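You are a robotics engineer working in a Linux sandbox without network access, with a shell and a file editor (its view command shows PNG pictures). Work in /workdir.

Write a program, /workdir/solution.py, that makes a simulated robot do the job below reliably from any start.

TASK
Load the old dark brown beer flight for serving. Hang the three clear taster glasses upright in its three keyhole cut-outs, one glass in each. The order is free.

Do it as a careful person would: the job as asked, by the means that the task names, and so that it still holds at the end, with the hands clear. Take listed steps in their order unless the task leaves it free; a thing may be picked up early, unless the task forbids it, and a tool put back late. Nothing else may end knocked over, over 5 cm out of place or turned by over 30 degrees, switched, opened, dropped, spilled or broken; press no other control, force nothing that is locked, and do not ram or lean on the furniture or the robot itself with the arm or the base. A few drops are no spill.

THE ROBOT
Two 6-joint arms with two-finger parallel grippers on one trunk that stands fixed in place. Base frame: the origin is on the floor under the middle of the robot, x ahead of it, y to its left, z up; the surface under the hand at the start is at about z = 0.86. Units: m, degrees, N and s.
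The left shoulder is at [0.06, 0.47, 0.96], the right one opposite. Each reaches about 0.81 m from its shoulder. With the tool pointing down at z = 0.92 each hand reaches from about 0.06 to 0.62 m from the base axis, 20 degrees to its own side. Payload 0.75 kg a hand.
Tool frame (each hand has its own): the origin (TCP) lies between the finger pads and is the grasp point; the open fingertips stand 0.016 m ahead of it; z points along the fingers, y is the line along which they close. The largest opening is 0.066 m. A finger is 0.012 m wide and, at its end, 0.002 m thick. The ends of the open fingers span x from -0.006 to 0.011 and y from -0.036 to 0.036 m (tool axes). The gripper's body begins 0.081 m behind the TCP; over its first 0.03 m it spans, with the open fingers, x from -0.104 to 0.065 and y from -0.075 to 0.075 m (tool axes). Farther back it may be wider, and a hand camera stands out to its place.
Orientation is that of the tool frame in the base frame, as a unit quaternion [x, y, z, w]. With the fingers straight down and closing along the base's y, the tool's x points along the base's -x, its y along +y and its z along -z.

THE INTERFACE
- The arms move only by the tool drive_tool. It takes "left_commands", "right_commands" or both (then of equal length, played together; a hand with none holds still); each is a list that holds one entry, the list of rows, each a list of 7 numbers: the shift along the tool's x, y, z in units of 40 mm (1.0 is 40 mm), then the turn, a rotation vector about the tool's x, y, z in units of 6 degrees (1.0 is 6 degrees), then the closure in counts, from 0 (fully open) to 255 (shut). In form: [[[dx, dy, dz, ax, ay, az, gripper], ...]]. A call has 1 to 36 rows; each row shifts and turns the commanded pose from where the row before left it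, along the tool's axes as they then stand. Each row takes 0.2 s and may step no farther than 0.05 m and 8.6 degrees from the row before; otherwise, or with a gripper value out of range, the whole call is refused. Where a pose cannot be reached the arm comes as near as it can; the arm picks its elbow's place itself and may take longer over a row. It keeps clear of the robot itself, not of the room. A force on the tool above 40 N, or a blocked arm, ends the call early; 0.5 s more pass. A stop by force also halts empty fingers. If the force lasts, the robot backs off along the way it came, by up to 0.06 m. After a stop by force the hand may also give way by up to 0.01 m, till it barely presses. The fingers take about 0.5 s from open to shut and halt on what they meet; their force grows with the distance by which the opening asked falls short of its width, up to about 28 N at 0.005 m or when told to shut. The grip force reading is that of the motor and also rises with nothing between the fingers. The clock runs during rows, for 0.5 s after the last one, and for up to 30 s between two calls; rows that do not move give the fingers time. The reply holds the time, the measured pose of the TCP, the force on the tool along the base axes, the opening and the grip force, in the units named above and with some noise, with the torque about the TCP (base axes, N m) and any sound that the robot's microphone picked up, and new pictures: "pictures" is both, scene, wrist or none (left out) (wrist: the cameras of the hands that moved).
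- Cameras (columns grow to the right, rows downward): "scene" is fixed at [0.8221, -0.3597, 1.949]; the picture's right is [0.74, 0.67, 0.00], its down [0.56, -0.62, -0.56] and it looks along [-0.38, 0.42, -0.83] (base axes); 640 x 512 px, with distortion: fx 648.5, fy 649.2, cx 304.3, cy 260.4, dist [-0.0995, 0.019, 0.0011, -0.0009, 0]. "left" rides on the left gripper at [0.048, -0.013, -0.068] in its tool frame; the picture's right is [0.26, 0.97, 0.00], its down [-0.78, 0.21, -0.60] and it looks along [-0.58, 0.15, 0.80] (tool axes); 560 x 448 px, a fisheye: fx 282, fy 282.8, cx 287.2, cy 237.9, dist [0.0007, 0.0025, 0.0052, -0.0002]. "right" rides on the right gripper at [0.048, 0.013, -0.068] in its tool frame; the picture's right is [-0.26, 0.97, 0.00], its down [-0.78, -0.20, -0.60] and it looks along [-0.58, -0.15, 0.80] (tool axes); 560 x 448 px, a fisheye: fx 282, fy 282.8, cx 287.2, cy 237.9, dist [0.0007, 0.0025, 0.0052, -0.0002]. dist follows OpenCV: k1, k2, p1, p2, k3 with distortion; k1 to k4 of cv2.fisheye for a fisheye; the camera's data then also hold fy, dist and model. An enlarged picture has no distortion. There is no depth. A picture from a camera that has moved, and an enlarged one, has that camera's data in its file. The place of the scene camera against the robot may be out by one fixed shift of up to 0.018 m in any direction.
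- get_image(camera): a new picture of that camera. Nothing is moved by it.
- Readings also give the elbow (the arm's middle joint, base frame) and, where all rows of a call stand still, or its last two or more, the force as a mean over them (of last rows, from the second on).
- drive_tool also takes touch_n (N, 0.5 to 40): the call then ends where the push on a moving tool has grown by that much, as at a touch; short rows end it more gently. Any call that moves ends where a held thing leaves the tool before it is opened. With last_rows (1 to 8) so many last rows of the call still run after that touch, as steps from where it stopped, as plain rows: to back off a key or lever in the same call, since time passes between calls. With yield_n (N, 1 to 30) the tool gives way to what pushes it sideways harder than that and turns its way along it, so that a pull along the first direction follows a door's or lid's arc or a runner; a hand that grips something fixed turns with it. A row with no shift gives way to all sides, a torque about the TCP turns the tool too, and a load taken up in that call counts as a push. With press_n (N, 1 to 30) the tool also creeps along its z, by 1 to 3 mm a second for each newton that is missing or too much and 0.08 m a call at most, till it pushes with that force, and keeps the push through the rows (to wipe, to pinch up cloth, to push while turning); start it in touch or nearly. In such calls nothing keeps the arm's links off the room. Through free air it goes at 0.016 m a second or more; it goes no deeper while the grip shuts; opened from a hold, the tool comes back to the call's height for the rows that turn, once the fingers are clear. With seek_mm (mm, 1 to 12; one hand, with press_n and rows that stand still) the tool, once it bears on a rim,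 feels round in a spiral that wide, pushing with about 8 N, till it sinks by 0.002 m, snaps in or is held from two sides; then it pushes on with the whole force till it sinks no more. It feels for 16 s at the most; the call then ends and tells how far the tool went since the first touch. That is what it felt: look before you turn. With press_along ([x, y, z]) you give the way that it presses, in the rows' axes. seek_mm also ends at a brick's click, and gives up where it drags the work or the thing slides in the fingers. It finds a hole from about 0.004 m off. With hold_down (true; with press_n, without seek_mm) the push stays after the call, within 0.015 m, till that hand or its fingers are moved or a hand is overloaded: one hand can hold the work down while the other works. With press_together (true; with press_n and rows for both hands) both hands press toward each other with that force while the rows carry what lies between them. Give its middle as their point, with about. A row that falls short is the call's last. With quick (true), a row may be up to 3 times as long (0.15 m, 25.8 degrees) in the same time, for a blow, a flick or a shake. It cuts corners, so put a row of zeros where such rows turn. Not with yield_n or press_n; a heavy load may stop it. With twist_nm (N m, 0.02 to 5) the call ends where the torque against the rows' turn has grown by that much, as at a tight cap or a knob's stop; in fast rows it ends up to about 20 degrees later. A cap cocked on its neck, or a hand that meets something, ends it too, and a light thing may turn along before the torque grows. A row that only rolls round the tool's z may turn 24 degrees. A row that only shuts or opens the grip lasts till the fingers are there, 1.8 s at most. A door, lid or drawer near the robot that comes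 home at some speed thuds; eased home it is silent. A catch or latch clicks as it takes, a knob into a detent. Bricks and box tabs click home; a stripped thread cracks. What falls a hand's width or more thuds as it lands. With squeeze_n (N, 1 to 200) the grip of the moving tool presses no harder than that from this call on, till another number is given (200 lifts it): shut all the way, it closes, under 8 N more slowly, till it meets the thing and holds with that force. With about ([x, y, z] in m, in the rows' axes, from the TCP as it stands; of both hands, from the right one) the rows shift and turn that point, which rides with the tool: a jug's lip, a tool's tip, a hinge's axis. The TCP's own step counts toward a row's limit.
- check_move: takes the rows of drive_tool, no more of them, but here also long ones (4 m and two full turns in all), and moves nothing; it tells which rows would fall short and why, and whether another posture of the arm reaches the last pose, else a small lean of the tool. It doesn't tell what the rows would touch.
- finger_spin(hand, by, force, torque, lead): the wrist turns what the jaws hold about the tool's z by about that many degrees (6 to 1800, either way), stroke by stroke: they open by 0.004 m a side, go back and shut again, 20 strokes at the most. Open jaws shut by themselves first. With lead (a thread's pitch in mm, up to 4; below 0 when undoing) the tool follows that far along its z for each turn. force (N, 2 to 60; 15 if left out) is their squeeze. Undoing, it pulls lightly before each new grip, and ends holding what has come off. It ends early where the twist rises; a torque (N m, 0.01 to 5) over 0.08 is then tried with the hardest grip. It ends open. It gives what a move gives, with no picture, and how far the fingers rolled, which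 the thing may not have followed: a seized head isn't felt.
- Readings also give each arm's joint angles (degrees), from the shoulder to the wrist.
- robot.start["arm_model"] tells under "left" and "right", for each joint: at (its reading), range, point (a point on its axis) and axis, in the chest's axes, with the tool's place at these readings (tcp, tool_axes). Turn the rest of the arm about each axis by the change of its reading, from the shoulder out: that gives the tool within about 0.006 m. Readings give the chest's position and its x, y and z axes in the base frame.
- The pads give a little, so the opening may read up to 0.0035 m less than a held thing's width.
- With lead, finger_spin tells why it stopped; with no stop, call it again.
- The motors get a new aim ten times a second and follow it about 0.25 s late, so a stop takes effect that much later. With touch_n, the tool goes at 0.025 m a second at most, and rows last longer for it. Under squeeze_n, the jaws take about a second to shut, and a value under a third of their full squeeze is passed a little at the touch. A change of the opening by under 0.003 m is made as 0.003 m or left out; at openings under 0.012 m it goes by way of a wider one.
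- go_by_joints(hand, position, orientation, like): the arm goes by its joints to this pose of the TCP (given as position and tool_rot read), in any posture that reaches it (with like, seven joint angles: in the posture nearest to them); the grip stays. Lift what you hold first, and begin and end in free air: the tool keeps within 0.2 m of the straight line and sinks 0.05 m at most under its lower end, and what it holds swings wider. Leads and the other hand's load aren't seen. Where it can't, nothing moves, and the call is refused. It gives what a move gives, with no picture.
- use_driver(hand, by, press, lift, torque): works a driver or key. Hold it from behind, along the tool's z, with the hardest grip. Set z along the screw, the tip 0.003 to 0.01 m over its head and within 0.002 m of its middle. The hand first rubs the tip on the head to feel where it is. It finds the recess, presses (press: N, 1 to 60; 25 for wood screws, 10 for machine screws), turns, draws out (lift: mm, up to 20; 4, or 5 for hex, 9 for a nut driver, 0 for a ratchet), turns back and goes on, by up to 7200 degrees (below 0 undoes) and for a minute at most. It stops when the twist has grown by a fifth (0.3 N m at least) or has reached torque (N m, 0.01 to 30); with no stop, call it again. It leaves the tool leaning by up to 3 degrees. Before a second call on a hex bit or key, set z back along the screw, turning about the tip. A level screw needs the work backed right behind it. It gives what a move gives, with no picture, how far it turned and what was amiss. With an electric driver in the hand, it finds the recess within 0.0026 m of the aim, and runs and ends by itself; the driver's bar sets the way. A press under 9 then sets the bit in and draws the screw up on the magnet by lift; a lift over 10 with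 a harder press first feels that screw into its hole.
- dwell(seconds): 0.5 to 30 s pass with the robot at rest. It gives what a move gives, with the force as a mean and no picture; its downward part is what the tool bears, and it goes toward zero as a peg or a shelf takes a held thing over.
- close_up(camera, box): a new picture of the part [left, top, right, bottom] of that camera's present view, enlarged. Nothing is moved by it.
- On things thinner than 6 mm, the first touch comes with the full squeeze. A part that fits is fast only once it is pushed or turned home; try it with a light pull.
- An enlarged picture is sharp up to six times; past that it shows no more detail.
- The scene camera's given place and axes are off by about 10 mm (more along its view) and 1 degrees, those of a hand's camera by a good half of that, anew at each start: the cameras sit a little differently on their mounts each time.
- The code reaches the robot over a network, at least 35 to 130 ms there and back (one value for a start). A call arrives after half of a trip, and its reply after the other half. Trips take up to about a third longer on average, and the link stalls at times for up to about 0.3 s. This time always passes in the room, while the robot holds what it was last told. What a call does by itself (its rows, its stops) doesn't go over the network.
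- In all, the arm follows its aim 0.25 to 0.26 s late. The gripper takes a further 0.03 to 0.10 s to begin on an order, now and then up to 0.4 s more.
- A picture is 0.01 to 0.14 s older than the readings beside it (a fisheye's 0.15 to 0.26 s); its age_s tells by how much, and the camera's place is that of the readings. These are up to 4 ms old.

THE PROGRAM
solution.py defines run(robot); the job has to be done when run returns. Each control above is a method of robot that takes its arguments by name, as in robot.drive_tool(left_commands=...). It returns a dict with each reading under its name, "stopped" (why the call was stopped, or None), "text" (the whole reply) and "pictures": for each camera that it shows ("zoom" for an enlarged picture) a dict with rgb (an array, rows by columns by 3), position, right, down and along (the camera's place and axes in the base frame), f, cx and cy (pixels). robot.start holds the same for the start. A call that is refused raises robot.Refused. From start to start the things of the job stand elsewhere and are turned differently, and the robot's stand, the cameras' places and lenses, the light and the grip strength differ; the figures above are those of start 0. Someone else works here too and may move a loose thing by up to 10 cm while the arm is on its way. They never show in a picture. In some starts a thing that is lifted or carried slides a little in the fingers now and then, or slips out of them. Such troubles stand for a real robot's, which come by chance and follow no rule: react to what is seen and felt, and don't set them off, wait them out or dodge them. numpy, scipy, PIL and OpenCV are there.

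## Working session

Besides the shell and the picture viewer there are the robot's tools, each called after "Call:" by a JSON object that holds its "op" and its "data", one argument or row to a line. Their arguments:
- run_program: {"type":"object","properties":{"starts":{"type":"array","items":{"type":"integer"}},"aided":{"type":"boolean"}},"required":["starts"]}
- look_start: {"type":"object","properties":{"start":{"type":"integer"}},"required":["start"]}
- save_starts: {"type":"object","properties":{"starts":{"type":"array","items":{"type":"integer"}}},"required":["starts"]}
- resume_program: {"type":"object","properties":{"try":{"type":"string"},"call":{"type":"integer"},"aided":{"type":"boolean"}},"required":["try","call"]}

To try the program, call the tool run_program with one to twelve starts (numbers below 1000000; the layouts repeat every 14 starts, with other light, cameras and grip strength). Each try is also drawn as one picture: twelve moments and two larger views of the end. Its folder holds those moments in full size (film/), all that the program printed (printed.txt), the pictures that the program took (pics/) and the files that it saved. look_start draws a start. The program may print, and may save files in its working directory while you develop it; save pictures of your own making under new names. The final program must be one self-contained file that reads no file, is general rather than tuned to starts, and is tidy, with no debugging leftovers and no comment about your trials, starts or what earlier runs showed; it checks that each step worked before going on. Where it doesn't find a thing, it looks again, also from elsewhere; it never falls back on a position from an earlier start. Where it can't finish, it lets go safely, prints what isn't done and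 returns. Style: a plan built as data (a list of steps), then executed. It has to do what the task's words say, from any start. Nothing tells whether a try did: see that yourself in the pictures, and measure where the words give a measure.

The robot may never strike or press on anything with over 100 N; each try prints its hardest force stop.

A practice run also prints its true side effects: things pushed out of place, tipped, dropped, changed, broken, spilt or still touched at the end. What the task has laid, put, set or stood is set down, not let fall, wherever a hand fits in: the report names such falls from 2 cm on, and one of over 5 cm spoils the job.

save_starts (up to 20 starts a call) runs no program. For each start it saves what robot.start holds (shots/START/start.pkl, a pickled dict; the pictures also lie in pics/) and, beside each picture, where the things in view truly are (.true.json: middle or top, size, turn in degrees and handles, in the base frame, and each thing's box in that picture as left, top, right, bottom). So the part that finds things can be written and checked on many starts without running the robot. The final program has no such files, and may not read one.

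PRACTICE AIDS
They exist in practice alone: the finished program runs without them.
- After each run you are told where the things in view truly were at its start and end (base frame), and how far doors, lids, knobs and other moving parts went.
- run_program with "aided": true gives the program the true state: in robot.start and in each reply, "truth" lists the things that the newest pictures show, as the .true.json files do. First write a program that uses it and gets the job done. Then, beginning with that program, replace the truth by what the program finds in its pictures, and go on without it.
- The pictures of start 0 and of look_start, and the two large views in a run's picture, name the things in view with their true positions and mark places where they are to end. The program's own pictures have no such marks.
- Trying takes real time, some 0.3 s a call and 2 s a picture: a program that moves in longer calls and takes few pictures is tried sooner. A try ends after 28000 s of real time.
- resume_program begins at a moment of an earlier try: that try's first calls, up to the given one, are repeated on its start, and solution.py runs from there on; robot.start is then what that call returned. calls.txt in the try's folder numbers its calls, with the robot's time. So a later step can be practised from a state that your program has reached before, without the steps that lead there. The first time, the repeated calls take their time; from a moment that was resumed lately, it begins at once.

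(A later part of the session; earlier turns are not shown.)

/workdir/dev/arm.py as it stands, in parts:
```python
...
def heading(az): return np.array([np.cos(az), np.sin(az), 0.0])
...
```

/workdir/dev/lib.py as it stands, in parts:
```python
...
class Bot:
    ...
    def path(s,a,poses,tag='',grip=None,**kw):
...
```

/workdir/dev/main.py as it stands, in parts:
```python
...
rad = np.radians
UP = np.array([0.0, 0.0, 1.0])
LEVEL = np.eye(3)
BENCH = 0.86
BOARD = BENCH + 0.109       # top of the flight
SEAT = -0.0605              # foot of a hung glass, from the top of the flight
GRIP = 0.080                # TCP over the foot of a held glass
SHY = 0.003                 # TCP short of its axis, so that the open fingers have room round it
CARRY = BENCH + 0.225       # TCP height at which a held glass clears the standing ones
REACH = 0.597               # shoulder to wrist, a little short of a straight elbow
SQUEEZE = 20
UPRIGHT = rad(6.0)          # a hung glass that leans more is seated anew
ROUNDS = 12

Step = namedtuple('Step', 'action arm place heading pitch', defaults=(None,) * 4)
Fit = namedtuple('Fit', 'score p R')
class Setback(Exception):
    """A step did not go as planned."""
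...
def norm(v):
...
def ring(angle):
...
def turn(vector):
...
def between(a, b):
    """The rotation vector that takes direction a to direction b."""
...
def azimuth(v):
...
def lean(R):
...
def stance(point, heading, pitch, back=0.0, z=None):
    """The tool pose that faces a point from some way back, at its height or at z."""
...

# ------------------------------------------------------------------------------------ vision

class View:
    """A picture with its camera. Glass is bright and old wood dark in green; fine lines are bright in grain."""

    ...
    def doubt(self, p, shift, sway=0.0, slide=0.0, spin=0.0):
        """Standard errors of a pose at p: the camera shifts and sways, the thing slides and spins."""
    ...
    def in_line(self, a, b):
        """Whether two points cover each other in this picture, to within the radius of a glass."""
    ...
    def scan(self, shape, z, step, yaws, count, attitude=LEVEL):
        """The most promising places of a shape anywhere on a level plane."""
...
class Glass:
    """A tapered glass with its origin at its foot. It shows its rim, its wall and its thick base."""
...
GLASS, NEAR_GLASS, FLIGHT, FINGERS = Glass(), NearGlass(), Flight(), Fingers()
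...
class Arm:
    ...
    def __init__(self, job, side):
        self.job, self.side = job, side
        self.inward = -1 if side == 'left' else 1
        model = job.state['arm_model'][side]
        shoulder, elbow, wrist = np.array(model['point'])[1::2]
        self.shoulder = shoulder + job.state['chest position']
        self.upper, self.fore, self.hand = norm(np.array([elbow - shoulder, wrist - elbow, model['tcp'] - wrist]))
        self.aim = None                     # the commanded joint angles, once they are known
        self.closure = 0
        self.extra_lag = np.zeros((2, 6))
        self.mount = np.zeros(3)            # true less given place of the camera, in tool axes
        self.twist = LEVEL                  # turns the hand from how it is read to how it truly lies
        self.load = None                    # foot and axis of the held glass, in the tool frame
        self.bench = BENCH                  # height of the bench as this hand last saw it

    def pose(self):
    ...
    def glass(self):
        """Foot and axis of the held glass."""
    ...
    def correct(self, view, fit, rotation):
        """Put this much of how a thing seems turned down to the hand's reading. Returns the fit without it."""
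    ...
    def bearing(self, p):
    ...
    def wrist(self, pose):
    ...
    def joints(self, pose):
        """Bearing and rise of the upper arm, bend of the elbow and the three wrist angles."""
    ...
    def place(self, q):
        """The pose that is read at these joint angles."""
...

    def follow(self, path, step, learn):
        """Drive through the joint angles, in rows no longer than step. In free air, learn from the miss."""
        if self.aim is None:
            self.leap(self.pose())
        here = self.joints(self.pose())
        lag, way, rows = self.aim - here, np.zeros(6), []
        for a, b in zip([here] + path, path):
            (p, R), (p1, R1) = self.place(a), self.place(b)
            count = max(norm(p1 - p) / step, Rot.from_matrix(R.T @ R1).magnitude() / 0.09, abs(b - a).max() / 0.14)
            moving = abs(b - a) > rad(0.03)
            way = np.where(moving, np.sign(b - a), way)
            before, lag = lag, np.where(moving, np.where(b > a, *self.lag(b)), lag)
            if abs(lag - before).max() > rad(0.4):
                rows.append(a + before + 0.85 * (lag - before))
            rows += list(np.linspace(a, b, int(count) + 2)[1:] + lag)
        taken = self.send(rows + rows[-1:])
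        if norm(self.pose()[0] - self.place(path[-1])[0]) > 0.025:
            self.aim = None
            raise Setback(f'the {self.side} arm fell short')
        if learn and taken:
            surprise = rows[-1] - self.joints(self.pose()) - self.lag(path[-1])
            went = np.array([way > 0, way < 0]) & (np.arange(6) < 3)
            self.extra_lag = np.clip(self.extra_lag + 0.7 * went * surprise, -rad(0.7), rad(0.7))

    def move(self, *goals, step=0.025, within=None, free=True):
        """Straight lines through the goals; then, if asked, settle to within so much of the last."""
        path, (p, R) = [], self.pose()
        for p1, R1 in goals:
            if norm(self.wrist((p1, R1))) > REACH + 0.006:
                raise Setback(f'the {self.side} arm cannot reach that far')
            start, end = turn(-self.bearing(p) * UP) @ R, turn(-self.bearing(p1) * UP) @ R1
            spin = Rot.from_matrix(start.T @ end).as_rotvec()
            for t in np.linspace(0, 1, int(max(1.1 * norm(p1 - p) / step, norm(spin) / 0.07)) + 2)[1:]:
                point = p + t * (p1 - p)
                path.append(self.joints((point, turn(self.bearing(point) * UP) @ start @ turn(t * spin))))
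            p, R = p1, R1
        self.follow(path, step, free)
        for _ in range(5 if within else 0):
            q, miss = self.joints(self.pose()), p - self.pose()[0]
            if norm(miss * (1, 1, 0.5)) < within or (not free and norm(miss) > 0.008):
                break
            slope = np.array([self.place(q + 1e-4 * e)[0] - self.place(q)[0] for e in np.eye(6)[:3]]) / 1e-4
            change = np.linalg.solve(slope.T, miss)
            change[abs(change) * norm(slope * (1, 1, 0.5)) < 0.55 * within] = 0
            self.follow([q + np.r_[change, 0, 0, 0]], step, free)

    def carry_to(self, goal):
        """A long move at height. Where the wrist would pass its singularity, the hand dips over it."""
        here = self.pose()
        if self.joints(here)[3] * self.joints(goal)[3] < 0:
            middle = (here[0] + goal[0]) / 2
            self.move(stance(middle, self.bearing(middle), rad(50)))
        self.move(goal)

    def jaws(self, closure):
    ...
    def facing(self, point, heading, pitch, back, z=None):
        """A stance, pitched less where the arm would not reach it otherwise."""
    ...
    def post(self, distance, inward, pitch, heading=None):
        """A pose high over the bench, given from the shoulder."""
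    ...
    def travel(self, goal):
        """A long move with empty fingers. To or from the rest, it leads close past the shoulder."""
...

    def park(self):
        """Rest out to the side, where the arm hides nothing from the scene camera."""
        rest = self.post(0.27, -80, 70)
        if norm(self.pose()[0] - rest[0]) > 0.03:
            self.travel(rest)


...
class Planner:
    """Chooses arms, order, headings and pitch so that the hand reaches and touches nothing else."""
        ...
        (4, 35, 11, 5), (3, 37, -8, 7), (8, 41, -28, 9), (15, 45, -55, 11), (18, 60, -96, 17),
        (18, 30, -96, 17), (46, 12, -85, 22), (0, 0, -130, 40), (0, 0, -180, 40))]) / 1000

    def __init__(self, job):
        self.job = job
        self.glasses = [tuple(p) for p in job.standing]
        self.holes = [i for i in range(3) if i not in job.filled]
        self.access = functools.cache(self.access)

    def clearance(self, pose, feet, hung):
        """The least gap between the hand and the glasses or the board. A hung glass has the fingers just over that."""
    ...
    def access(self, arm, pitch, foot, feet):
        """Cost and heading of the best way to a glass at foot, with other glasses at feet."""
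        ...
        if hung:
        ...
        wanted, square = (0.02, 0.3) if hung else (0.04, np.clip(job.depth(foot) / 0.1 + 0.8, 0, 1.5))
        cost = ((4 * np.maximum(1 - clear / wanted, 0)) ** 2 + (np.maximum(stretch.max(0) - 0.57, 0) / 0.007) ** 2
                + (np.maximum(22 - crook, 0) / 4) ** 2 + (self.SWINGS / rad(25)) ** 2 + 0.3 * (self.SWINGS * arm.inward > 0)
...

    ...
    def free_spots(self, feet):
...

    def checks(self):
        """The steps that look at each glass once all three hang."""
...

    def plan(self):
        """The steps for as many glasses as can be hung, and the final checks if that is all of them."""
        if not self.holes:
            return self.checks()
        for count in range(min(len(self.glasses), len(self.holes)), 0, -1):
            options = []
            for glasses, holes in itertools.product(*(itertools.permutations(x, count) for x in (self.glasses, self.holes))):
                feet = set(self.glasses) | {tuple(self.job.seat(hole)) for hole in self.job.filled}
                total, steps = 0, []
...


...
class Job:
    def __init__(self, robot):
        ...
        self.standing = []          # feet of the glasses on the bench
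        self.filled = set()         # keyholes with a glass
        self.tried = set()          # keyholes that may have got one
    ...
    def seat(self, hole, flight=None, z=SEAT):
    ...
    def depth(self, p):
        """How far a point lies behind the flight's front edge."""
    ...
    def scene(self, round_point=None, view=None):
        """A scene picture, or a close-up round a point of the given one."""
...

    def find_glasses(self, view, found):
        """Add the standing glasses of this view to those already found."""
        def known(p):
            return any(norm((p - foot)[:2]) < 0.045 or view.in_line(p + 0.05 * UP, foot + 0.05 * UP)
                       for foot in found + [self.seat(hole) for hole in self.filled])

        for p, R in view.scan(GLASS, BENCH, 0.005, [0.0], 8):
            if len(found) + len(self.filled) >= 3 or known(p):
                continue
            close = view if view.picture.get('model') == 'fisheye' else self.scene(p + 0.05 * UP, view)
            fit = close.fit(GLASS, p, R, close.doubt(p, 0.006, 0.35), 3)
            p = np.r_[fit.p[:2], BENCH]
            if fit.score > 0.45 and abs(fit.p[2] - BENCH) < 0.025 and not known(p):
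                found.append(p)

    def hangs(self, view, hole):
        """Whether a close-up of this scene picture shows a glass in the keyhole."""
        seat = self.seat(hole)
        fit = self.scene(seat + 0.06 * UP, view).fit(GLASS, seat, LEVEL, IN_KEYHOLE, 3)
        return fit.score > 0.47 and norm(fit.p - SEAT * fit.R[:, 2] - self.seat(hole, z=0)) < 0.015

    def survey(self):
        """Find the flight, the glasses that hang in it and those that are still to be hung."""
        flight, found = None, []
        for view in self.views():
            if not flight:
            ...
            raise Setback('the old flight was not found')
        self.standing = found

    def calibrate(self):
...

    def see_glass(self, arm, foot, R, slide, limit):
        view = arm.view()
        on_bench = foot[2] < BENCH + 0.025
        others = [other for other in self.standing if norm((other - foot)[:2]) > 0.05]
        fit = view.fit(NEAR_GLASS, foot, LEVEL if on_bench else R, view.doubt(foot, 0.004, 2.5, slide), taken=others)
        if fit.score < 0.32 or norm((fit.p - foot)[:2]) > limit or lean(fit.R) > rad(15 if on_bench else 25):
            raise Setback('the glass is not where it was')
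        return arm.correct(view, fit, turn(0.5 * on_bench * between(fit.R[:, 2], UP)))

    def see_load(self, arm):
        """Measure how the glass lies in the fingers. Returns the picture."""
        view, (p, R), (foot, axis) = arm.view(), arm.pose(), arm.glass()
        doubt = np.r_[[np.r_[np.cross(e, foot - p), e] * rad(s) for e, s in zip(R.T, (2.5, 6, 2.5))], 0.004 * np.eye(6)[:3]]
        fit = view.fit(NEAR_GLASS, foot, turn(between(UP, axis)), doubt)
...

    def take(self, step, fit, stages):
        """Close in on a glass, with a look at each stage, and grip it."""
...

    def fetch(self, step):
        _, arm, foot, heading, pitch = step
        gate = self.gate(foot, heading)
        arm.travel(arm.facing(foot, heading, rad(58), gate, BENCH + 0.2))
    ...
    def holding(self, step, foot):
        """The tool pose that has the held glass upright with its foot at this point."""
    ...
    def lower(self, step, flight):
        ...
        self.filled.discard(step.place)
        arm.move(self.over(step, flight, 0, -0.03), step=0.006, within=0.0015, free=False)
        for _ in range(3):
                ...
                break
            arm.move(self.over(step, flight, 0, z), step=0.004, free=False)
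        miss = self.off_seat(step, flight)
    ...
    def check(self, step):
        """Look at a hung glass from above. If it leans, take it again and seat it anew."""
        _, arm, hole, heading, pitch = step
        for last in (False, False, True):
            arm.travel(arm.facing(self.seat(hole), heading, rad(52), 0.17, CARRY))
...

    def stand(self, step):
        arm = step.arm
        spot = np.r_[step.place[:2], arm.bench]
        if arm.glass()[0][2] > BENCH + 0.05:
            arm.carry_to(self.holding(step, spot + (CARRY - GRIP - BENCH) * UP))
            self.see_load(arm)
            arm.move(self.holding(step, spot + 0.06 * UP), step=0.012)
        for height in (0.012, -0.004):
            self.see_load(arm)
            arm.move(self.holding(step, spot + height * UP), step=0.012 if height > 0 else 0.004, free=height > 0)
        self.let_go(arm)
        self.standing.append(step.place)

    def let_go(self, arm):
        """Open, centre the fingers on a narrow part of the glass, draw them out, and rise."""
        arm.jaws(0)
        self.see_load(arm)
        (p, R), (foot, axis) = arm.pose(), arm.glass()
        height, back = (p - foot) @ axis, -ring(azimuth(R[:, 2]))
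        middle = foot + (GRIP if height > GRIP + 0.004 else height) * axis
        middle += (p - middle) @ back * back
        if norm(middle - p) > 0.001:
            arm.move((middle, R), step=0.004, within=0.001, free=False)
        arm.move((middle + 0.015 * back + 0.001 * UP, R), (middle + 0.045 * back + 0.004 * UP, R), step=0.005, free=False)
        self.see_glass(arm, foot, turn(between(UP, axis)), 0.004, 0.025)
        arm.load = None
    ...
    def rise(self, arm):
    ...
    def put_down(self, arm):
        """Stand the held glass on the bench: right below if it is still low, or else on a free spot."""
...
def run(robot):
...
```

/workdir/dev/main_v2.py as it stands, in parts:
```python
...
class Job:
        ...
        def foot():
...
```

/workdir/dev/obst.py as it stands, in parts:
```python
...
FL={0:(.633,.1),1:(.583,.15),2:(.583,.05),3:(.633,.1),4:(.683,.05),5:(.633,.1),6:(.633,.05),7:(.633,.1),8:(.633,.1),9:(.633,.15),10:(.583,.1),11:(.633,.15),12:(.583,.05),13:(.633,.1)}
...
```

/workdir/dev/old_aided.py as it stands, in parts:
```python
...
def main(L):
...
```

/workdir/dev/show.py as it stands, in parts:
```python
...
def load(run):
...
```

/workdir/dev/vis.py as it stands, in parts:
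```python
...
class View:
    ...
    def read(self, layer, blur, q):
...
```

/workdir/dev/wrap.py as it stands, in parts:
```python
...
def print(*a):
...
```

```bash
cd /workdir && cat dev/tplan.py; python - <<'E'
import json,glob,numpy as np
for s in range(14):
    T=json.load(open(glob.glob(f'/workdir/shots/{s}/pics/*scene.true.json')[0]))
    T=T if isinstance(T,list) else T.get('things',T)
    print(s,[t['centre'][:2] for t in T if 'glass' in t['name']],[t['centre'][:2] for t in T if t['name']=='old beer flight'])
E
grep -h "Look" runs/011_start11/printed.txt | head -3; python dev/moves.py 01 2>&1 | grep -v pkl | grep -v let_go | head -50
```

```text
import sys,pickle,time; sys.path.insert(0,'dev')
from main import *
from obst import FL
import json
np.set_printoptions(precision=3,suppress=True)
class R: pass
for i in range(14):
    r=R(); r.start=pickle.load(open(f'shots/{i}/start.pkl','rb')); job=Job(r)
    T=json.load(open(f'shots/{i}/pics/000_scene.true.json'))['things']
    job.flight=(np.r_[FL[i][0]-0.031,FL[i][1],BOARD],LEVEL); job.standing=[np.r_[t['centre'][:2],BENCH] for t in T if 'glass' in t['name']]
    t=time.time(); pl=Planner(job); steps=pl.plan()
    print(i,f'{time.time()-t:.1f}s',' | '.join(f"{s.action} {s.arm.side[0]} {s.place[:2] if s.action!='hang' else s.place} h{np.degrees(s.heading):.0f} sw{np.degrees(s.heading-s.arm.bearing(s.place if s.action!='hang' else job.seat(s.place))):.0f} p{np.degrees(s.pitch):.0f}" for s in steps if s.heading is not None))
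v=View(r.start['pictures']['right'],np.zeros(3)); p,Rm=job.arms[1].pose(); f=v.fit(FINGERS,p,Rm,0.005*np.eye(6)[:3],(10,6,3,2,1.5)); print(f.score,(f.p-p)*1000)
0 [[0.443, 0.336], [0.394, 0.067], [0.457, -0.13]] [[0.633, 0.1]]
1 [[0.35, 0.194], [0.414, -0.008], [0.406, -0.144]] [[0.583, 0.15]]
2 [[0.418, 0.3], [0.284, 0.005], [0.403, -0.218]] [[0.583, 0.05]]
3 [[0.447, 0.275], [0.346, -0.038], [0.424, -0.195]] [[0.633, 0.1]]
4 [[0.482, 0.034], [0.424, -0.151], [0.673, -0.205]] [[0.683, 0.05]]
5 [[0.508, 0.336], [0.415, 0.034], [0.416, -0.205]] [[0.633, 0.1]]
6 [[0.353, 0.251], [0.405, -0.016], [0.425, -0.202]] [[0.633, 0.05]]
7 [[0.44, 0.32], [0.405, -0.122], [0.526, -0.172]] [[0.633, 0.1]]
8 [[0.364, 0.184], [0.338, 0.076], [0.382, -0.083]] [[0.633, 0.1]]
9 [[0.421, 0.355], [0.393, 0.137], [0.484, -0.03]] [[0.633, 0.15]]
10 [[0.353, 0.19], [0.42, -0.011], [0.491, -0.174]] [[0.583, 0.1]]
11 [[0.536, 0.385], [0.354, 0.069], [0.588, -0.054]] []
12 [[0.441, 0.289], [0.305, 0.064], [0.344, -0.17]] [[0.583, 0.05]]
13 [[0.325, 0.212], [0.333, -0.087], [0.505, -0.168]] [[0.633, 0.1]]
Looking again, because the glass is not where it was.
Looking again, because something has been moved.
Looking again, because the left arm cannot reach that far.

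   #19 t=30.2 fetch/see_glass new [0.376 0.249 0.913] tilt 0 hand dist 0.127 nearest old [0.35  0.194 0.913]




   #30 t=38.3 take/see_glass new [0.623 0.356 0.892] tilt 84 hand dist 0.201 nearest old [0.536 0.385 0.913]
   #33 t=46.5 survey/find_flight new [0.597 0.351 0.887] tilt 83 hand dist 0.353 nearest old [0.623 0.356 0.892]
   #22 t=32.6 take/see_glass new [0.381 0.302 0.913] tilt 0 hand dist 0.101 nearest old [0.447 0.275 0.913]

   #83 t=164.8 take/see_glass new [0.322 0.093 0.913] tilt 0 hand dist 0.106 nearest old [0.354 0.069 0.913]
   #85 t=168.4 take/see_glass new [0.289 0.117 0.913] tilt 0 hand dist 0.073 nearest old [0.322 0.093 0.913]
   #31 t=78.6 take/see_glass new [ 0.547 -0.019  0.913] tilt 0 hand dist 0.173 nearest old [0.482 0.034 0.913]

   #29 t=75.6 take/see_glass new [ 0.404 -0.184  0.913] tilt 0 hand dist 0.153 nearest old [ 0.405 -0.122  0.913]
   #33 t=88.6 survey/find_flight new [ 0.404 -0.198  0.913] tilt 0 hand dist 0.644 nearest old [ 0.404 -0.184  0.913]

   #160 t=273.4 take/see_glass new [0.424 0.263 0.913] tilt 0 hand dist 0.138 nearest old [0.391 0.212 0.913]
   #31 t=75.3 take/see_glass new [0.337 0.243 0.913] tilt 0 hand dist 0.086 nearest old [0.35  0.194 0.913]
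   #28 t=73.1 take/see_glass new [0.33  0.257 0.913] tilt 0 hand dist 0.113 nearest old [0.353 0.19  0.913]
   #32 t=85.1 survey/find_flight new [0.323 0.278 0.913] tilt 0 hand dist 0.541 nearest old [0.33  0.257 0.913]

   #28 t=72.1 take/see_glass new [0.367 0.237 0.913] tilt 0 hand dist 0.126 nearest old [0.441 0.289 0.913]
   #138 t=256.7 take/see_glass new [0.425 0.224 0.913] tilt 0 hand dist 0.163 nearest old [0.418 0.3   0.913]
   #28 t=73.5 take/see_glass new [0.527 0.291 0.913] tilt 0 hand dist 0.184 nearest old [0.447 0.275 0.913]
   #91 t=173.2 take/see_glass new [ 0.381 -0.072  0.913] tilt 0 hand dist 0.147 nearest old [ 0.405 -0.016  0.913]


   #29 t=74.2 take/see_glass new [0.399 0.006 0.913] tilt 0 hand dist 0.156 nearest old [0.394 0.067 0.913]

   #88 t=169.4 take/see_glass new [ 0.329 -0.188  0.913] tilt 0 hand dist 0.116 nearest old [ 0.403 -0.218  0.913]
   #29 t=74.3 take/see_glass new [ 0.308 -0.097  0.913] tilt 0 hand dist 0.150 nearest old [ 0.346 -0.038  0.913]

   #29 t=74.4 take/see_glass new [0.339 0.047 0.913] tilt 0 hand dist 0.108 nearest old [0.415 0.034 0.913]
   #33 t=87.5 survey/find_flight new [0.325 0.049 0.913] tilt 0 hand dist 0.746 nearest old [0.339 0.047 0.913]


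   #80 t=167.8 take/see_glass new [0.332 0.176 0.913] tilt 0 hand dist 0.103 nearest old [0.393 0.137 0.913]
   #26 t=75.4 take/see_glass new [0.302 0.236 0.913] tilt 0 hand dist 0.103 nearest old [0.353 0.19  0.913]
   #149 t=263.9 take/see_glass new [0.4   0.275 0.888] tilt 83 hand dist 0.141 nearest old [0.441 0.289 0.913]
   #150 t=271.2 take/see_glass new [ 0.5   -0.229  0.913] tilt 0 hand dist 0.140 nearest old [ 0.505 -0.168  0.913]
   #154 t=283.6 survey/find_flight new [ 0.499 -0.245  0.913] tilt 0 hand dist 0.655 nearest old [ 0.5   -0.229  0.913]


   #26 t=76.4 take/see_glass new [ 0.257 -0.039  0.888] tilt 83 hand dist 0.161 nearest old [0.284 0.005 0.913]
```

```bash
cd /workdir && python - <<'E'
s=open('dev/main.py').read()
def rep(a,b,n=1):
    global s
    assert s.count(a)==n,(a,s.count(a))
    s=s.replace(a,b)

rep('''SHY = 0.003 ''','''WAIST = 0.060               # the same for a glass that is picked up from its side
SHY = 0.003 ''')
rep("Step = namedtuple('Step', 'action arm place heading pitch', defaults=(None,) * 4)",
    "Step = namedtuple('Step', 'action arm place heading pitch roll', defaults=(None,) * 5)")
rep('''

# ------------------------------------------------------------------------------------ vision
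''','''

def on_side(heading):
    """The axes of a fallen glass with its rim toward the heading."""
    return turn(heading * UP) @ turn([0, np.arccos(Glass.TAPER), 0])


def astride(waist, heading, pitch, roll, back):
    """The tool pose that faces a fallen glass from above as it would a standing one from the side."""
    p, R = stance(np.zeros(3), roll, pitch, back)
    return waist + on_side(heading) @ p, on_side(heading) @ R


# ------------------------------------------------------------------------------------ vision
''')

# ---- arms
rep('''        """Drive through the joint angles, in rows no longer than step. In free air, learn from the miss."""''',
    '''        """Drive through the joint angles, in rows no longer than step. The first few joints learn from the miss."""''')
rep('''            count = max(norm(p1 - p) / step, Rot.from_matrix(R.T @ R1).magnitude() / 0.09, abs(b - a).max() / 0.14)
''','''            count = max(norm(p1 - p) / step, Rot.from_matrix(R.T @ R1).magnitude() / 0.09, abs(b - a).max() / 0.14,
                        abs(b - a)[2] / 0.035 * (b[2] < STRAIGHT))
''')
rep('''        if learn and taken:
''','''        if taken:
''')
rep("(np.arange(6) < 3)","(np.arange(6) < learn)")
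rep("def follow(self, path, step, learn):","def follow(self, path, step=0.025, learn=3):")
rep('''    def move(self, *goals, step=0.025, within=None, free=True):
        """Straight lines through the goals; then, if asked, settle to within so much of the last."""''',
'''    def move(self, *goals, step=0.025, within=None, free=3):
        """Straight lines through the goals; then, if asked, settle to within so much of the last.

        free tells how many joints, from the shoulder out, are sure to meet no resistance.
        """''')
rep("(not free and norm(miss) > 0.008)","(free < 3 and norm(miss) > 0.008)")
rep("within=0.0015, free=False)","within=0.0015, free=0)")
rep("step=0.004, free=False)","step=0.004, free=0)")
rep("free=height > 0)","free=3 * (height > 0))")
rep('''            arm.move((middle, R), step=0.004, within=0.001, free=False)
        arm.move((middle + 0.015 * back + 0.001 * UP, R), (middle + 0.045 * back + 0.004 * UP, R), step=0.005, free=False)
''','''            arm.move((middle, R), step=0.004, within=0.001, free=1)
        arm.move((middle + 0.006 * back, R), step=0.003, within=0.0015, free=1)
        arm.move((middle + 0.015 * back + 0.001 * UP, R), (middle + 0.045 * back + 0.004 * UP, R), step=0.005, free=0)
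''')
rep('''SQUEEZE = 20
''','''STRAIGHT = rad(46)          # with less bend in the elbow, friction may read as a force of 40 N
SQUEEZE = 20
''')
rep('''    def carry_to(self, goal):''','''    def flex(self):
        """Bend a nearly straight elbow. It takes turns with the shoulder, so that their friction does not add up."""
        q = self.joints(self.pose())
        if q[2] < STRAIGHT:
            self.follow([q + rad([0, 9, -0.2, 0, 0, 0])], 0.012, 0)
            self.follow([q + rad([0, 8.8, 13, 0, 0, 0])], 0.012, 0)

    def drawn_in(self, pose):
        """The pose, brought toward the shoulder where it would stretch the arm."""
        w = self.wrist(pose)
        return pose[0] - max(norm(w[:2]) - np.sqrt(0.56 ** 2 - w[2] ** 2), 0) * ring(azimuth(w)), pose[1]

    def carry_to(self, goal):''')

# ---- planner
rep('''        (18, 30, -96, 17), (46, 12, -85, 22), (0, 0, -130, 40), (0, 0, -180, 40))]) / 1000
''','''        (18, 30, -96, 17), (46, 12, -85, 22), (-70, 12, -105, 32), (0, 0, -130, 40), (0, 0, -180, 40))]) / 1000
''')
rep('''        self.glasses = [tuple(p) for p in job.standing]
''','''        self.glasses = [tuple(p) for p in job.standing]
        self.hung = {tuple(job.seat(hole)) for hole in job.filled}
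''')
rep('''    def checks(self):''','''    def outline(self, fallen):
        """Feet of glasses, sunk in the bench, that take up the room of these fallen ones."""
        return {tuple(waist + t * ring(heading) - 0.065 * UP) for waist, heading in fallen for t in (-0.04, 0, 0.03)}

    def righting(self, fallen):
        """The cheapest way to pick up a fallen glass and stand it on a free spot."""
        (waist, heading), job = fallen, self.job
        feet = tuple(sorted(self.outline([x for x in job.fallen if x is not fallen]) | set(self.glasses) | self.hung))
        options = [(np.inf, [])]
        for arm, pitch, roll in itertools.product(job.arms, (20, 30, 40), range(-24, 25, 6)):
            low = [astride(waist, heading, rad(pitch), rad(roll), back) for back in (0.005, 0.05)]
            high = [arm.drawn_in(astride(waist, heading, rad(pitch), rad(roll), back)) for back in (0.1, 0.16)]
            poses = tuple(map(np.array, zip(*low, *high)))
            clear = self.clearance(poses, np.reshape(feet, (-1, 3)), False).min()
            stretch, q = norm(arm.wrist(poses)).max(), np.degrees(arm.joints(poses))
            if clear < 0.004 or stretch > REACH or not 15 < q[:, 4].min() <= q[:, 4].max() < 120:
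                continue
            if abs(q[:, [3, 5]]).max() > 168 or np.ptp(q[:, 5]) > 90:
                continue
            cost = ((4 * max(1 - clear / 0.03, 0)) ** 2 + (max(stretch - 0.555, 0) / 0.01) ** 2 + (roll / 8) ** 2
                    + (max(job.depth(arm.wrist(low[1]) + arm.shoulder) + 0.14, 0) / 0.03) ** 2
                    + 3 * sum(failed.arm is arm and failed.roll == rad(roll) for failed in job.failures))
            for spot in self.free_spots(feet):
                more, give = self.access(arm, pitch, spot, feet)
                options.append((cost + more, [Step('pick_up', arm, waist, heading, rad(pitch), rad(roll)),
                                              Step('stand', arm, np.array(spot), give, rad(pitch)), Step('park', arm)]))
        return min(options, key=lambda option: option[0])

    def checks(self):''')
rep('''        """The steps for as many glasses as can be hung, and the final checks if that is all of them."""
        if not self.holes:
            return self.checks()
''','''        """The steps that right a fallen glass, or else hang as many as can be hung and check them if that is all."""
        if not self.holes:
            return self.checks()
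        for total, steps in map(self.righting, self.job.fallen):
            if total < np.inf:
                return steps
''')
rep("feet = set(self.glasses) | {tuple(self.job.seat(hole)) for hole in self.job.filled}",
    "feet = set(self.glasses) | self.hung | self.outline(self.job.fallen)")
rep("(np.maximum(stretch.max(0) - 0.57, 0) / 0.007) ** 2","(np.maximum(stretch.max(0) - 0.56, 0) / 0.009) ** 2")

# ---- job
rep('''        self.filled = set()  ''','''        self.fallen = []            # waist and heading of those that lie on their side
        self.filled = set()  ''')
a=s.index("    def find_glasses(self, view, found):"); b=s.index("    def hangs(self, view, hole):")
s=s[:a]+'''    def find_glasses(self, view, found):
        """Add the loose glasses in this view, standing or fallen, to those already found."""
        def middle(fit):
            return fit.p + 0.05 * fit.R[:, 2]

        def known(fit):
            return any(norm((middle(fit) - other)[:2]) < 0.045 or view.in_line(middle(fit), other)
                       for other in [*map(middle, found), *(self.seat(hole, z=SEAT + 0.05) for hole in self.filled)])

        places = [*view.scan(GLASS, BENCH, 0.005, [0.0], 8),
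                  *view.scan(GLASS, BENCH + GLASS.OUTSIDE, 0.008, rad(np.arange(0, 360, 10)), 3, on_side(0.0))]
        fits = [view.fit(GLASS, p, R, view.doubt(p, 0.006, 0.35, 0.002, 4)) for p, R in places
                if not known(Fit(0, p, R))]
        for fit in sorted(fits, key=lambda fit: -fit.score):
            if len(found) + len(self.filled) >= 3 or known(fit) or fit.score < 0.35:
                continue
            stands = lean(fit.R) < rad(45)
            if view.picture.get('model') != 'fisheye':
                close = self.scene(middle(fit), view)
                p = np.r_[fit.p[:2], BENCH + GLASS.OUTSIDE * (not stands)]
                fit = close.fit(GLASS, p, LEVEL if stands else fit.R, close.doubt(p, 0.006, 0.35, 0, 2), 3)
            if fit.score > (0.45 if stands else 0.5) and abs(fit.p[2] - BENCH) < 0.045 - 0.02 * stands and not known(fit):
                found.append(fit)

'''+s[b:]
rep('''        self.standing = found
''','''        self.standing = [np.r_[p[:2], BENCH] for _, p, R in found if lean(R) < rad(45)]
        self.fallen = [(np.r_[(p + WAIST * R[:, 2])[:2], BENCH + 0.028], azimuth(R[:, 2]))
                       for _, p, R in found if lean(R) >= rad(45)]
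''')
a=s.index("    def see_glass(self"); b=s.index("    def see_load(self")
s=s[:a]+'''    def see_glass(self, arm, foot, R, slide, limit):
        """Where the hand sees a glass. One that stands is upright, which tells how the hand is tilted."""
        view = arm.view()
        stands = foot[2] < BENCH + 0.025 and lean(R) < rad(45)
        R = LEVEL if stands else R
        others = [other for other in self.standing if norm((other - foot)[:2]) > 0.05]
        fit = view.fit(NEAR_GLASS, foot, R, view.doubt(foot, 0.004, 2.5, slide, 400 * slide), taken=others)
        tilt = between(fit.R[:, 2], R[:, 2])
        if fit.score < 0.32 or norm((fit.p - foot)[:2]) > limit or norm(tilt) > rad(15 if stands else 25):
            raise Setback('the glass is not where it was')
        return arm.correct(view, fit, turn(0.5 * stands * tilt))

'''+s[b:]
a=s.index("    def take(self, step, fit, stages):"); b=s.index("    def fetch(self, step):")
s=s[:a]+'''    def grip(self, arm, fit, aim):
        """Bring the fingers round a glass, to the pose that aim gives for where it is seen, and close them."""
        for tries in range(4):
            if norm((aim(fit)[0] - arm.pose()[0]) * (1, 1, 0.6)) < 0.002:
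                break
            arm.move(aim(fit), step=0.005, within=0.001 if tries else None)
            fit = self.see_glass(arm, fit.p, fit.R, 0.0, 0.015)
        p, R = arm.pose()
        arm.load = np.array([fit.p - p, fit.R[:, 2]]) @ R
        if not 0.045 < arm.jaws(255) < 0.0655:
            raise Setback('the fingers did not close on the glass')
        self.see_load(arm)

    def take(self, step, fit, stages):
        """Close in on an upright glass, with a look at each stage, and grip it."""
        arm = step.arm
        for back, height, slope in stages:
            arm.move(arm.facing(fit.p + height * fit.R[:, 2], step.heading, slope, back), step=0.012,
                     within=0.001 if back < 0.04 else 0.004)
            fit = self.see_glass(arm, fit.p, fit.R, 0.002, 0.025)
        self.grip(arm, fit, lambda fit: stance(fit.p + GRIP * fit.R[:, 2], step.heading, step.pitch, SHY))

    def pick_up(self, step):
        """Grip a fallen glass from above, lift it, and turn the hand back into its usual posture."""
        def aim(fit, back=SHY + 0.012 * abs(step.roll)):
            return astride(fit.p + WAIST * fit.R[:, 2], azimuth(fit.R[:, 2]), step.pitch, step.roll, back)

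        arm, R = step.arm, on_side(step.heading)
        fit = Fit(0, step.place - WAIST * R[:, 2], R)
        arm.travel(arm.post(0.27, 10, 70))
        arm.follow([arm.joints(arm.drawn_in(aim(fit, 0.16)))])
        fit = self.see_glass(arm, fit.p, fit.R, 0.012, 0.05)
        for back in (0.1, 0.05, 0.035):
            arm.move(arm.drawn_in(aim(fit, back)) if back > 0.05 else aim(fit, back), step=0.012, within=0.002)
            fit = self.see_glass(arm, fit.p, fit.R, 0.003, 0.025)
        self.grip(arm, fit, aim)
        arm.bench = arm.glass()[0][2] - GLASS.OUTSIDE
        self.lift(arm)

    def lift(self, arm):
        """Take a hand that points down up from the bench, and into its usual posture."""
        p, R = arm.pose()
        if p[2] < BENCH + 0.15:
            arm.move((p + 0.03 * UP, R), arm.drawn_in((np.r_[p[:2], BENCH + 0.19], R)), step=0.012)
        arm.follow([arm.joints(arm.post(0.3, np.degrees(arm.bearing(p)) * arm.inward, 70))])

'''+s[b:]
rep("        _, arm, foot, heading, pitch = step\n","        arm, foot, heading, pitch = step[1:5]\n")
rep("        _, arm, hole, heading, pitch = step\n","        arm, hole, heading, pitch = step[1:5]\n")
open('dev/main.py','w').write(s)
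E
grep -n "def put_down" -A30 dev/main.py; cat dev/obst.py | head -20
```

```text
1013:    def put_down(self, arm):
1014-        """Stand the held glass on the bench: right below if it is still low, or else on a free spot."""
1015-        (p, R), (foot, _) = arm.pose(), arm.glass()
1016-        if foot[2] < BENCH + 0.03:
1017-            return self.stand(Step('stand', arm, np.r_[foot[:2], BENCH], azimuth(R[:, 2]), rad(30)))
1018-        arm.move((p + max(BOARD + 0.03 - foot[2], 0) * UP, R), step=0.01)
1019-        arm.move((arm.pose()[0] - max(self.depth(foot) + 0.09, 0) * self.flight[1][:, 0], R), step=0.015)
1020-        planner, feet = Planner(self), tuple(map(tuple, self.standing))
1021-        _, heading, spot = min((*planner.access(arm, 30, spot, feet), spot) for spot in planner.free_spots(feet))
1022-        self.stand(Step('stand', arm, np.array(spot), heading, rad(30)))
1023-
1024-    def clear_hands(self):
1025-        """After a setback: stand a held glass on the bench, and take both arms out of the way."""
1026-        for arm in self.arms:
1027-            if arm.load is not None:
1028-                self.see_load(arm)
1029-                if not arm.closure:
1030-                    arm.jaws(255)
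1031-                self.put_down(arm)
1032-            elif self.flight:
1033-                if arm.closure:
1034-                    arm.jaws(0)
1035-                self.rise(arm)
1036-            arm.park()
1037-
1038-
1039-def run(robot):
1040-    job = Job(robot)
1041-    for attempt in range(ROUNDS + 3):
1042-        try:
1043-            if job.scene_shift is None:
import sys; sys.path.insert(0,'dev')
from geo import *
from montage import montage
FL={0:(.633,.1),1:(.583,.15),2:(.583,.05),3:(.633,.1),4:(.683,.05),5:(.633,.1),6:(.633,.05),7:(.633,.1),8:(.633,.1),9:(.633,.15),10:(.583,.1),11:(.633,.15),12:(.583,.05),13:(.633,.1)}
def cam(i):
    return Cam(pickle.load(open(f'shots/{i}/start.pkl','rb'))['pictures']['scene'])
def box(im,c,lo,hi,col,R=np.eye(3),o=np.zeros(3),k=1):
    P=np.array([[x,y,z] for x in (lo[0],hi[0]) for y in (lo[1],hi[1]) for z in (lo[2],hi[2])])@R.T+o
    uv=(c.proj(P)*k).round().astype(int)
    for a in range(8):
        for b in (1,2,4):
            if not a&b: cv2.line(im,tuple(uv[a]),tuple(uv[a|b]),col,1)
if __name__=='__main__':
    ims=[]
    for i in (0,2,3,4,5,9):
        c=cam(i); im=c.rgb.copy(); o=np.array([*FL[i],0])
        box(im,c,(-0.16,0.27,1.12),(-0.06,0.35,1.16),(255,0,0),o=o)
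        box(im,c,(-0.084,-0.651,0.86),(0.078,-0.349,0.985),(0,255,0),o=o)
        box(im,c,(-0.08,-0.15,0.949),(0.08,0.15,0.969),(0,255,255),o=o)
        box(im,c,(-0.383,-1,0.86),(0.15,0.30,0.86),(255,255,0),o=o)
```

```bash
cd /workdir && python - <<'E'
s=open('dev/main.py').read()
def rep(a,b,n=1):
    global s
    assert s.count(a)==n,(a,s.count(a))
    s=s.replace(a,b)
rep('''        self.bench = BENCH  ''','''        self.stooped = False                # whether the hand is turned to a fallen glass
        self.bench = BENCH  ''')
rep('''        arm.travel(arm.post(0.27, 10, 70))
        arm.follow([arm.joints(arm.drawn_in(aim(fit, 0.16)))])
''','''        arm.travel(arm.post(0.27, 10, 70))
        arm.stooped = True
        arm.follow([arm.joints(arm.drawn_in(aim(fit, 0.16)))])
''')
rep('''        arm.bench = arm.glass()[0][2] - GLASS.OUTSIDE
        self.lift(arm)

    def lift(self, arm):
        """Take a hand that points down up from the bench, and into its usual posture."""
        p, R = arm.pose()
        if p[2] < BENCH + 0.15:
            arm.move((p + 0.03 * UP, R), arm.drawn_in((np.r_[p[:2], BENCH + 0.19], R)), step=0.012)
        arm.follow([arm.joints(arm.post(0.3, np.degrees(arm.bearing(p)) * arm.inward, 70))])
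''','''        arm.straighten()
        self.see_load(arm)
''')
rep('''    def park(self):
''','''    def straighten(self):
        """Take a stooped hand up from the bench, and back into its usual posture."""
        p, R = self.pose()
        if p[2] < BENCH + 0.15:
            self.move((p + 0.03 * UP, R), self.drawn_in((np.r_[p[:2], BENCH + 0.19], R)), step=0.012)
        self.follow([self.joints(self.post(0.3, np.degrees(self.bearing(p)) * self.inward, 70))])
        self.stooped = False

    def park(self):
''')
a=s.index("    def stand(self, step):"); b=s.index("    def let_go(self, arm):")
s=s[:a]+'''    def stand(self, step):
        """Lower the held glass onto the bench until the hand no longer sinks; then let go."""
        arm = step.arm
        spot = np.r_[step.place[:2], arm.bench]
        if arm.glass()[0][2] > BENCH + 0.05:
            arm.carry_to(self.holding(step, spot + (CARRY - GRIP - BENCH) * UP))
            for height in (0.06, 0.025):
                self.see_load(arm)
                arm.move(self.holding(step, spot + height * UP), step=0.012)
        self.see_load(arm)
        z = np.inf
        for height in np.arange(0.014, -0.03, -0.007):
            arm.move(self.holding(step, spot + height * UP), step=0.004, free=0)
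            before, z = z, arm.pose()[0][2]
            if before - z < 0.003:
                break
        arm.move(self.holding(step, spot + (height + 0.007) * UP), step=0.004, free=0)
        self.let_go(arm)
        self.standing.append(step.place)

'''+s[b:]
a=s.index("        arm.move((arm.pose()[0] - max(self.depth(foot)"); b=s.index("def run(robot):")
s=s[:a]+'''        arm.flex()
        p, R = arm.pose()
        arm.move((p - max(self.depth(arm.glass()[0]) + 0.09, 0) * self.flight[1][:, 0], R), step=0.015)
        planner = Planner(self)
        feet = tuple(sorted(planner.feet))
        _, heading, spot = min((*planner.access(arm, 30, spot, feet), spot) for spot in planner.free_spots(feet))
        self.stand(Step('stand', arm, np.array(spot), heading, rad(30)))

    def clear_hands(self):
        """After a setback: stand a held glass on the bench, and take both arms out of the way."""
        for arm in self.arms:
            if arm.load is not None:
                self.see_load(arm)
            holds = arm.load is not None
            if holds != bool(arm.closure):
                arm.jaws(255 * holds)
            if arm.stooped:
                arm.straighten()
            if holds:
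                self.put_down(arm)
            elif self.flight:
                self.rise(arm)
            arm.park()


'''+s[b:]
rep('''        self.hung = {tuple(job.seat(hole)) for hole in job.filled}
''','''        self.feet = {*self.glasses, *(tuple(job.seat(hole)) for hole in job.filled)}
        self.feet = self.feet.union(*(self.outline(*glass) for glass in job.fallen))
''')
rep('''    def outline(self, fallen):
        """Feet of glasses, sunk in the bench, that take up the room of these fallen ones."""
        return {tuple(waist + t * ring(heading) - 0.065 * UP) for waist, heading in fallen for t in (-0.04, 0, 0.03)}

    def righting(self, fallen):''','''    def outline(self, waist, heading):
        """Feet of upright glasses, sunk into the bench, that take up the room of a fallen one."""
        return {tuple(waist + t * ring(heading) - 0.065 * UP) for t in (-0.04, 0, 0.03)}

    def righting(self, waist, heading):''')
rep('''        (waist, heading), job = fallen, self.job
        feet = tuple(sorted(self.outline([x for x in job.fallen if x is not fallen]) | set(self.glasses) | self.hung))
''','''        job, feet = self.job, tuple(sorted(self.feet - self.outline(waist, heading)))
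''')
rep("for total, steps in map(self.righting, self.job.fallen):","for total, steps in itertools.starmap(self.righting, self.job.fallen):")
rep("feet = set(self.glasses) | self.hung | self.outline(self.job.fallen)","feet = set(self.feet)")
open('dev/main.py','w').write(s)
E
cat > dev/tcover.py <<'E'
import sys,pickle,time; sys.path.insert(0,'dev')
from main import *
from obst import FL
import json
np.set_printoptions(precision=3,suppress=True)
class R: pass
rng=np.random.default_rng(0); tot=[]
for i in range(14):
    r=R(); r.start=pickle.load(open(f'shots/{i}/start.pkl','rb')); job=Job(r)
    T=json.load(open(f'shots/{i}/pics/000_scene.true.json'))['things']
    job.flight=(np.r_[FL[i][0]-0.031,FL[i][1],BOARD],LEVEL); G=[np.r_[t['centre'][:2],BENCH] for t in T if 'glass' in t['name']]
    out=[]
    for k in range(3):
        line=''
        for a in np.arange(0,360,30):
            foot=G[k]+0.09*ring(rad(a)); waist=foot-0.06*ring(rad(a))+0.028*UP
            rel=foot-job.flight[0]
            if rel[1]>0.28 or rel[0]<-0.33 or (rel[0]>-0.09 and abs(rel[1])<0.19) or any(norm(foot-g)<0.08 for g in G[:k]+G[k+1:]): line+='.'; continue
            job.fallen=[(waist,rad(a+180))]; job.standing=G[:k]+G[k+1:]; job.filled=set()
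            c,steps=Planner(job).righting(*job.fallen[0])
            ch=steps[0].arm.side[0] if steps else None
            if not steps:
                job.standing=[]; job.filled={0,2}; c,steps=Planner(job).righting(*job.fallen[0]); ch=steps[0].arm.side[0].upper() if steps else 'X'
            line+=ch; tot.append(c)
        out.append(f'{G[k][:2]} {line}')
    print(i,*out,flush=True)
tot=np.array(tot); print(len(tot),np.isfinite(tot).mean(),np.percentile(tot[np.isfinite(tot)],[50,80,95]))
E
time python dev/tcover.py; python - <<'E'
import re
s=open('/workdir/dev/tplan.py').read()
s=s[:s.index('v=View')].replace("s.action!='hang'","s.action not in('hang','check')")
open('/workdir/dev/tplan.py','w').write(s)
E
python dev/tplan.py | cut -c1-260
```

```text
0 [0.443 0.336] l.....llllll [0.394 0.067] llllllllllll [ 0.457 -0.13 ] r.rrrrrrrrrr
1 [0.35  0.194] llllllllllll [ 0.414 -0.008] ..lrrrRl...l [ 0.406 -0.144] RR...RRRRRRR
2 [0.418 0.3  ] l.....llll.l [0.284 0.005] lrlrr...llrl [ 0.403 -0.218] rrrrrrrrrrrr
3 [0.447 0.275] .llllllllll. [ 0.346 -0.038] rrrrr...rrrl [ 0.424 -0.195] rrrrrrrrrrrr
4 [0.482 0.034] .llrrrllllll [ 0.424 -0.151] rrrrrrrrrrrr [ 0.673 -0.205] RX...XXXXXXr
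5 [0.508 0.336] l.....llll.l [0.415 0.034] lllrrrllllll [ 0.416 -0.205] rrrrrrrrrrrr
6 [0.353 0.251] lll.ll.lllll [ 0.405 -0.016] rrrrrrrlllrl [ 0.425 -0.202] rrrrrrrrrrrr
7 [0.44 0.32] ll...llllll. [ 0.405 -0.122] .rrrrrrrrrr. [ 0.526 -0.172] rRr.r..rrrrr
8 [0.364 0.184] lllLllll...l [0.338 0.076] ll......lLll [ 0.382 -0.083] rrrrrrrrrrrr
9 [0.421 0.355] ll...lllllll [0.393 0.137] llllllllllll [ 0.484 -0.03 ] ...rrrrXllrr
10 [0.353 0.19 ] llllllllllll [ 0.42  -0.011] ...rrrXlll.. [ 0.491 -0.174] rrr.rrrrrrrr
11 [0.536 0.385] ll...llll... [0.354 0.069] llllll.lllll [ 0.588 -0.054] r....XXXXXXr
12 [0.441 0.289] l.....llll.l [0.305 0.064] llllll.lllll [ 0.344 -0.17 ] rrrrrrrrrrrr
13 [0.325 0.212] lllll...llll [ 0.333 -0.087] rrrrr...rrrr [ 0.505 -0.168] rrrrrrrrrrrr
410 0.9634146341463414 [ 0.61   3.983 16.85 ]
0 0.6s fetch l [0.394 0.067] h-35 sw15 p20 | hang l 2 h-19 sw21 p20 | fetch l [0.443 0.336] h-4 sw15 p30 | hang l 1 h-13 sw21 p30 | fetch l [ 0.457 -0.13 ] h-42 sw15 p30 | hang l 0 h-6 sw21 p30 | check l 0 h-6 sw21 p30 | check l 1 h-1 sw33 p30 | check r 2 h21 
1 0.6s fetch l [0.35  0.194] h-35 sw9 p30 | hang l 2 h-19 sw21 p30 | fetch l [ 0.414 -0.008] h-32 sw21 p30 | hang l 1 h-12 sw21 p30 | fetch l [ 0.406 -0.144] h-40 sw21 p30 | hang l 0 h-10 sw15 p30 | check l 0 h-10 sw15 p30 | check l 1 h-0 sw33 p30 | check l 2 
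2 0.8s fetch l [0.284 0.005] h-49 sw15 p30 | hang l 1 h-19 sw21 p30 | fetch l [0.418 0.3  ] h-16 sw9 p30 | hang l 0 h-13 sw21 p30 | fetch r [ 0.403 -0.218] h21 sw-15 p30 | hang r 2 h20 sw-21 p30 | check l 0 h-13 sw21 p30 | check l 1 h-1 sw39 p30 | check r 2 h2
3 1.2s fetch l [0.447 0.275] h-12 sw15 p30 | hang l 1 h-13 sw21 p30 | fetch l [ 0.346 -0.038] h-40 sw21 p30 | hang l 0 h-6 sw21 p30 | fetch r [ 0.424 -0.195] h16 sw-21 p15 | hang r 2 h21 sw-21 p15 | check l 0 h-6 sw21 p30 | check l 1 h-1 sw33 p30 | check r 2 h
4 1.8s fetch l [0.482 0.034] h-31 sw15 p20 | hang l 1 h-20 sw15 p20 | fetch l [ 0.424 -0.151] h-45 sw15 p30 | hang l 0 h-14 sw15 p30 | fetch r [ 0.673 -0.205] h2 sw-21 p15 | hang r 2 h21 sw-15 p15 | check l 0 h-14 sw15 p30 | check l 1 h-14 sw21 p15 | check r 2
5 0.7s fetch l [0.508 0.336] h-2 sw15 p30 | hang l 1 h-13 sw21 p30 | fetch l [0.415 0.034] h-30 sw21 p30 | hang l 0 h-6 sw21 p30 | fetch r [ 0.416 -0.205] h16 sw-21 p15 | hang r 2 h21 sw-21 p15 | check l 0 h-6 sw21 p30 | check l 1 h-1 sw33 p30 | check r 2 h21 
6 0.8s fetch l [ 0.405 -0.016] h-34 sw21 p30 | hang l 1 h-17 sw21 p30 | fetch r [ 0.425 -0.202] h21 sw-15 p30 | hang r 2 h23 sw-15 p30 | fetch l [0.353 0.251] h-28 sw9 p30 | hang l 0 h-10 sw21 p30 | check l 0 h-10 sw21 p30 | check l 1 h-5 sw33 p20 | check r 2 
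7 2.1s fetch l [0.44 0.32] h-7 sw15 p30 | hang l 1 h-13 sw21 p30 | fetch l [ 0.405 -0.122] h-39 sw21 p30 | hang l 0 h-6 sw21 p30 | fetch r [ 0.526 -0.172] h12 sw-21 p15 | hang r 2 h21 sw-21 p15 | check l 0 h-6 sw21 p30 | check l 1 h-1 sw33 p30 | check r 2 h21 
8 0.7s fetch l [0.364 0.184] h-28 sw15 p20 | hang l 2 h-19 sw21 p20 | fetch l [0.338 0.076] h-40 sw15 p30 | hang l 1 h-13 sw21 p30 | fetch l [ 0.382 -0.083] h-39 sw21 p30 | hang l 0 h-6 sw21 p30 | check l 0 h-6 sw21 p30 | check l 1 h-1 sw33 p30 | check r 2 h21
9 0.7s fetch l [0.421 0.355] h-9 sw9 p30 | hang l 2 h-16 sw21 p30 | fetch l [0.393 0.137] h-30 sw15 p30 | hang l 1 h-10 sw21 p30 | fetch l [ 0.484 -0.03 ] h-29 sw21 p30 | hang l 0 h-8 sw15 p30 | check l 0 h-8 sw15 p30 | check l 1 h-4 sw27 p30 | check l 2 h-4 s
10 1.8s fetch l [0.353 0.19 ] h-29 sw15 p30 | hang l 1 h-16 sw21 p30 | fetch l [ 0.42  -0.011] h-32 sw21 p30 | hang l 0 h-9 sw21 p30 | fetch r [ 0.491 -0.174] h7 sw-27 p30 | hang r 2 h23 sw-21 p30 | check l 0 h-9 sw21 p30 | check l 1 h2 sw39 p30 | check r 2 h2
11 2.4s fetch l [0.354 0.069] h-39 sw15 p30 | hang l 2 h-16 sw21 p30 | fetch r [ 0.588 -0.054] h17 sw-21 p30 | stand r [0.402 0.15 ] h46 sw-15 p30 | fetch l [0.402 0.15 ] h-28 sw15 p30 | hang l 1 h-10 sw21 p30 | fetch l [0.536 0.385] h5 sw15 p30 | hang l 0 h-8
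12 0.6s fetch l [0.305 0.064] h-44 sw15 p30 | hang l 1 h-19 sw21 p30 | fetch r [ 0.344 -0.17 ] h32 sw-15 p30 | hang r 2 h20 sw-21 p30 | fetch l [0.441 0.289] h-10 sw15 p30 | hang l 0 h-13 sw21 p30 | check l 0 h-13 sw21 p30 | check l 1 h-1 sw39 p30 | check r 2 
13 2.1s fetch l [0.325 0.212] h-35 sw9 p30 | hang l 1 h-13 sw21 p30 | fetch l [ 0.333 -0.087] h-43 sw21 p30 | hang l 0 h-6 sw21 p30 | fetch r [ 0.505 -0.168] h13 sw-21 p15 | hang r 2 h21 sw-21 p15 | check l 0 h-6 sw21 p30 | check l 1 h-1 sw33 p30 | check r 2 h
real	0m31.481s
user	0m31.481s
sys	0m0.092s
```

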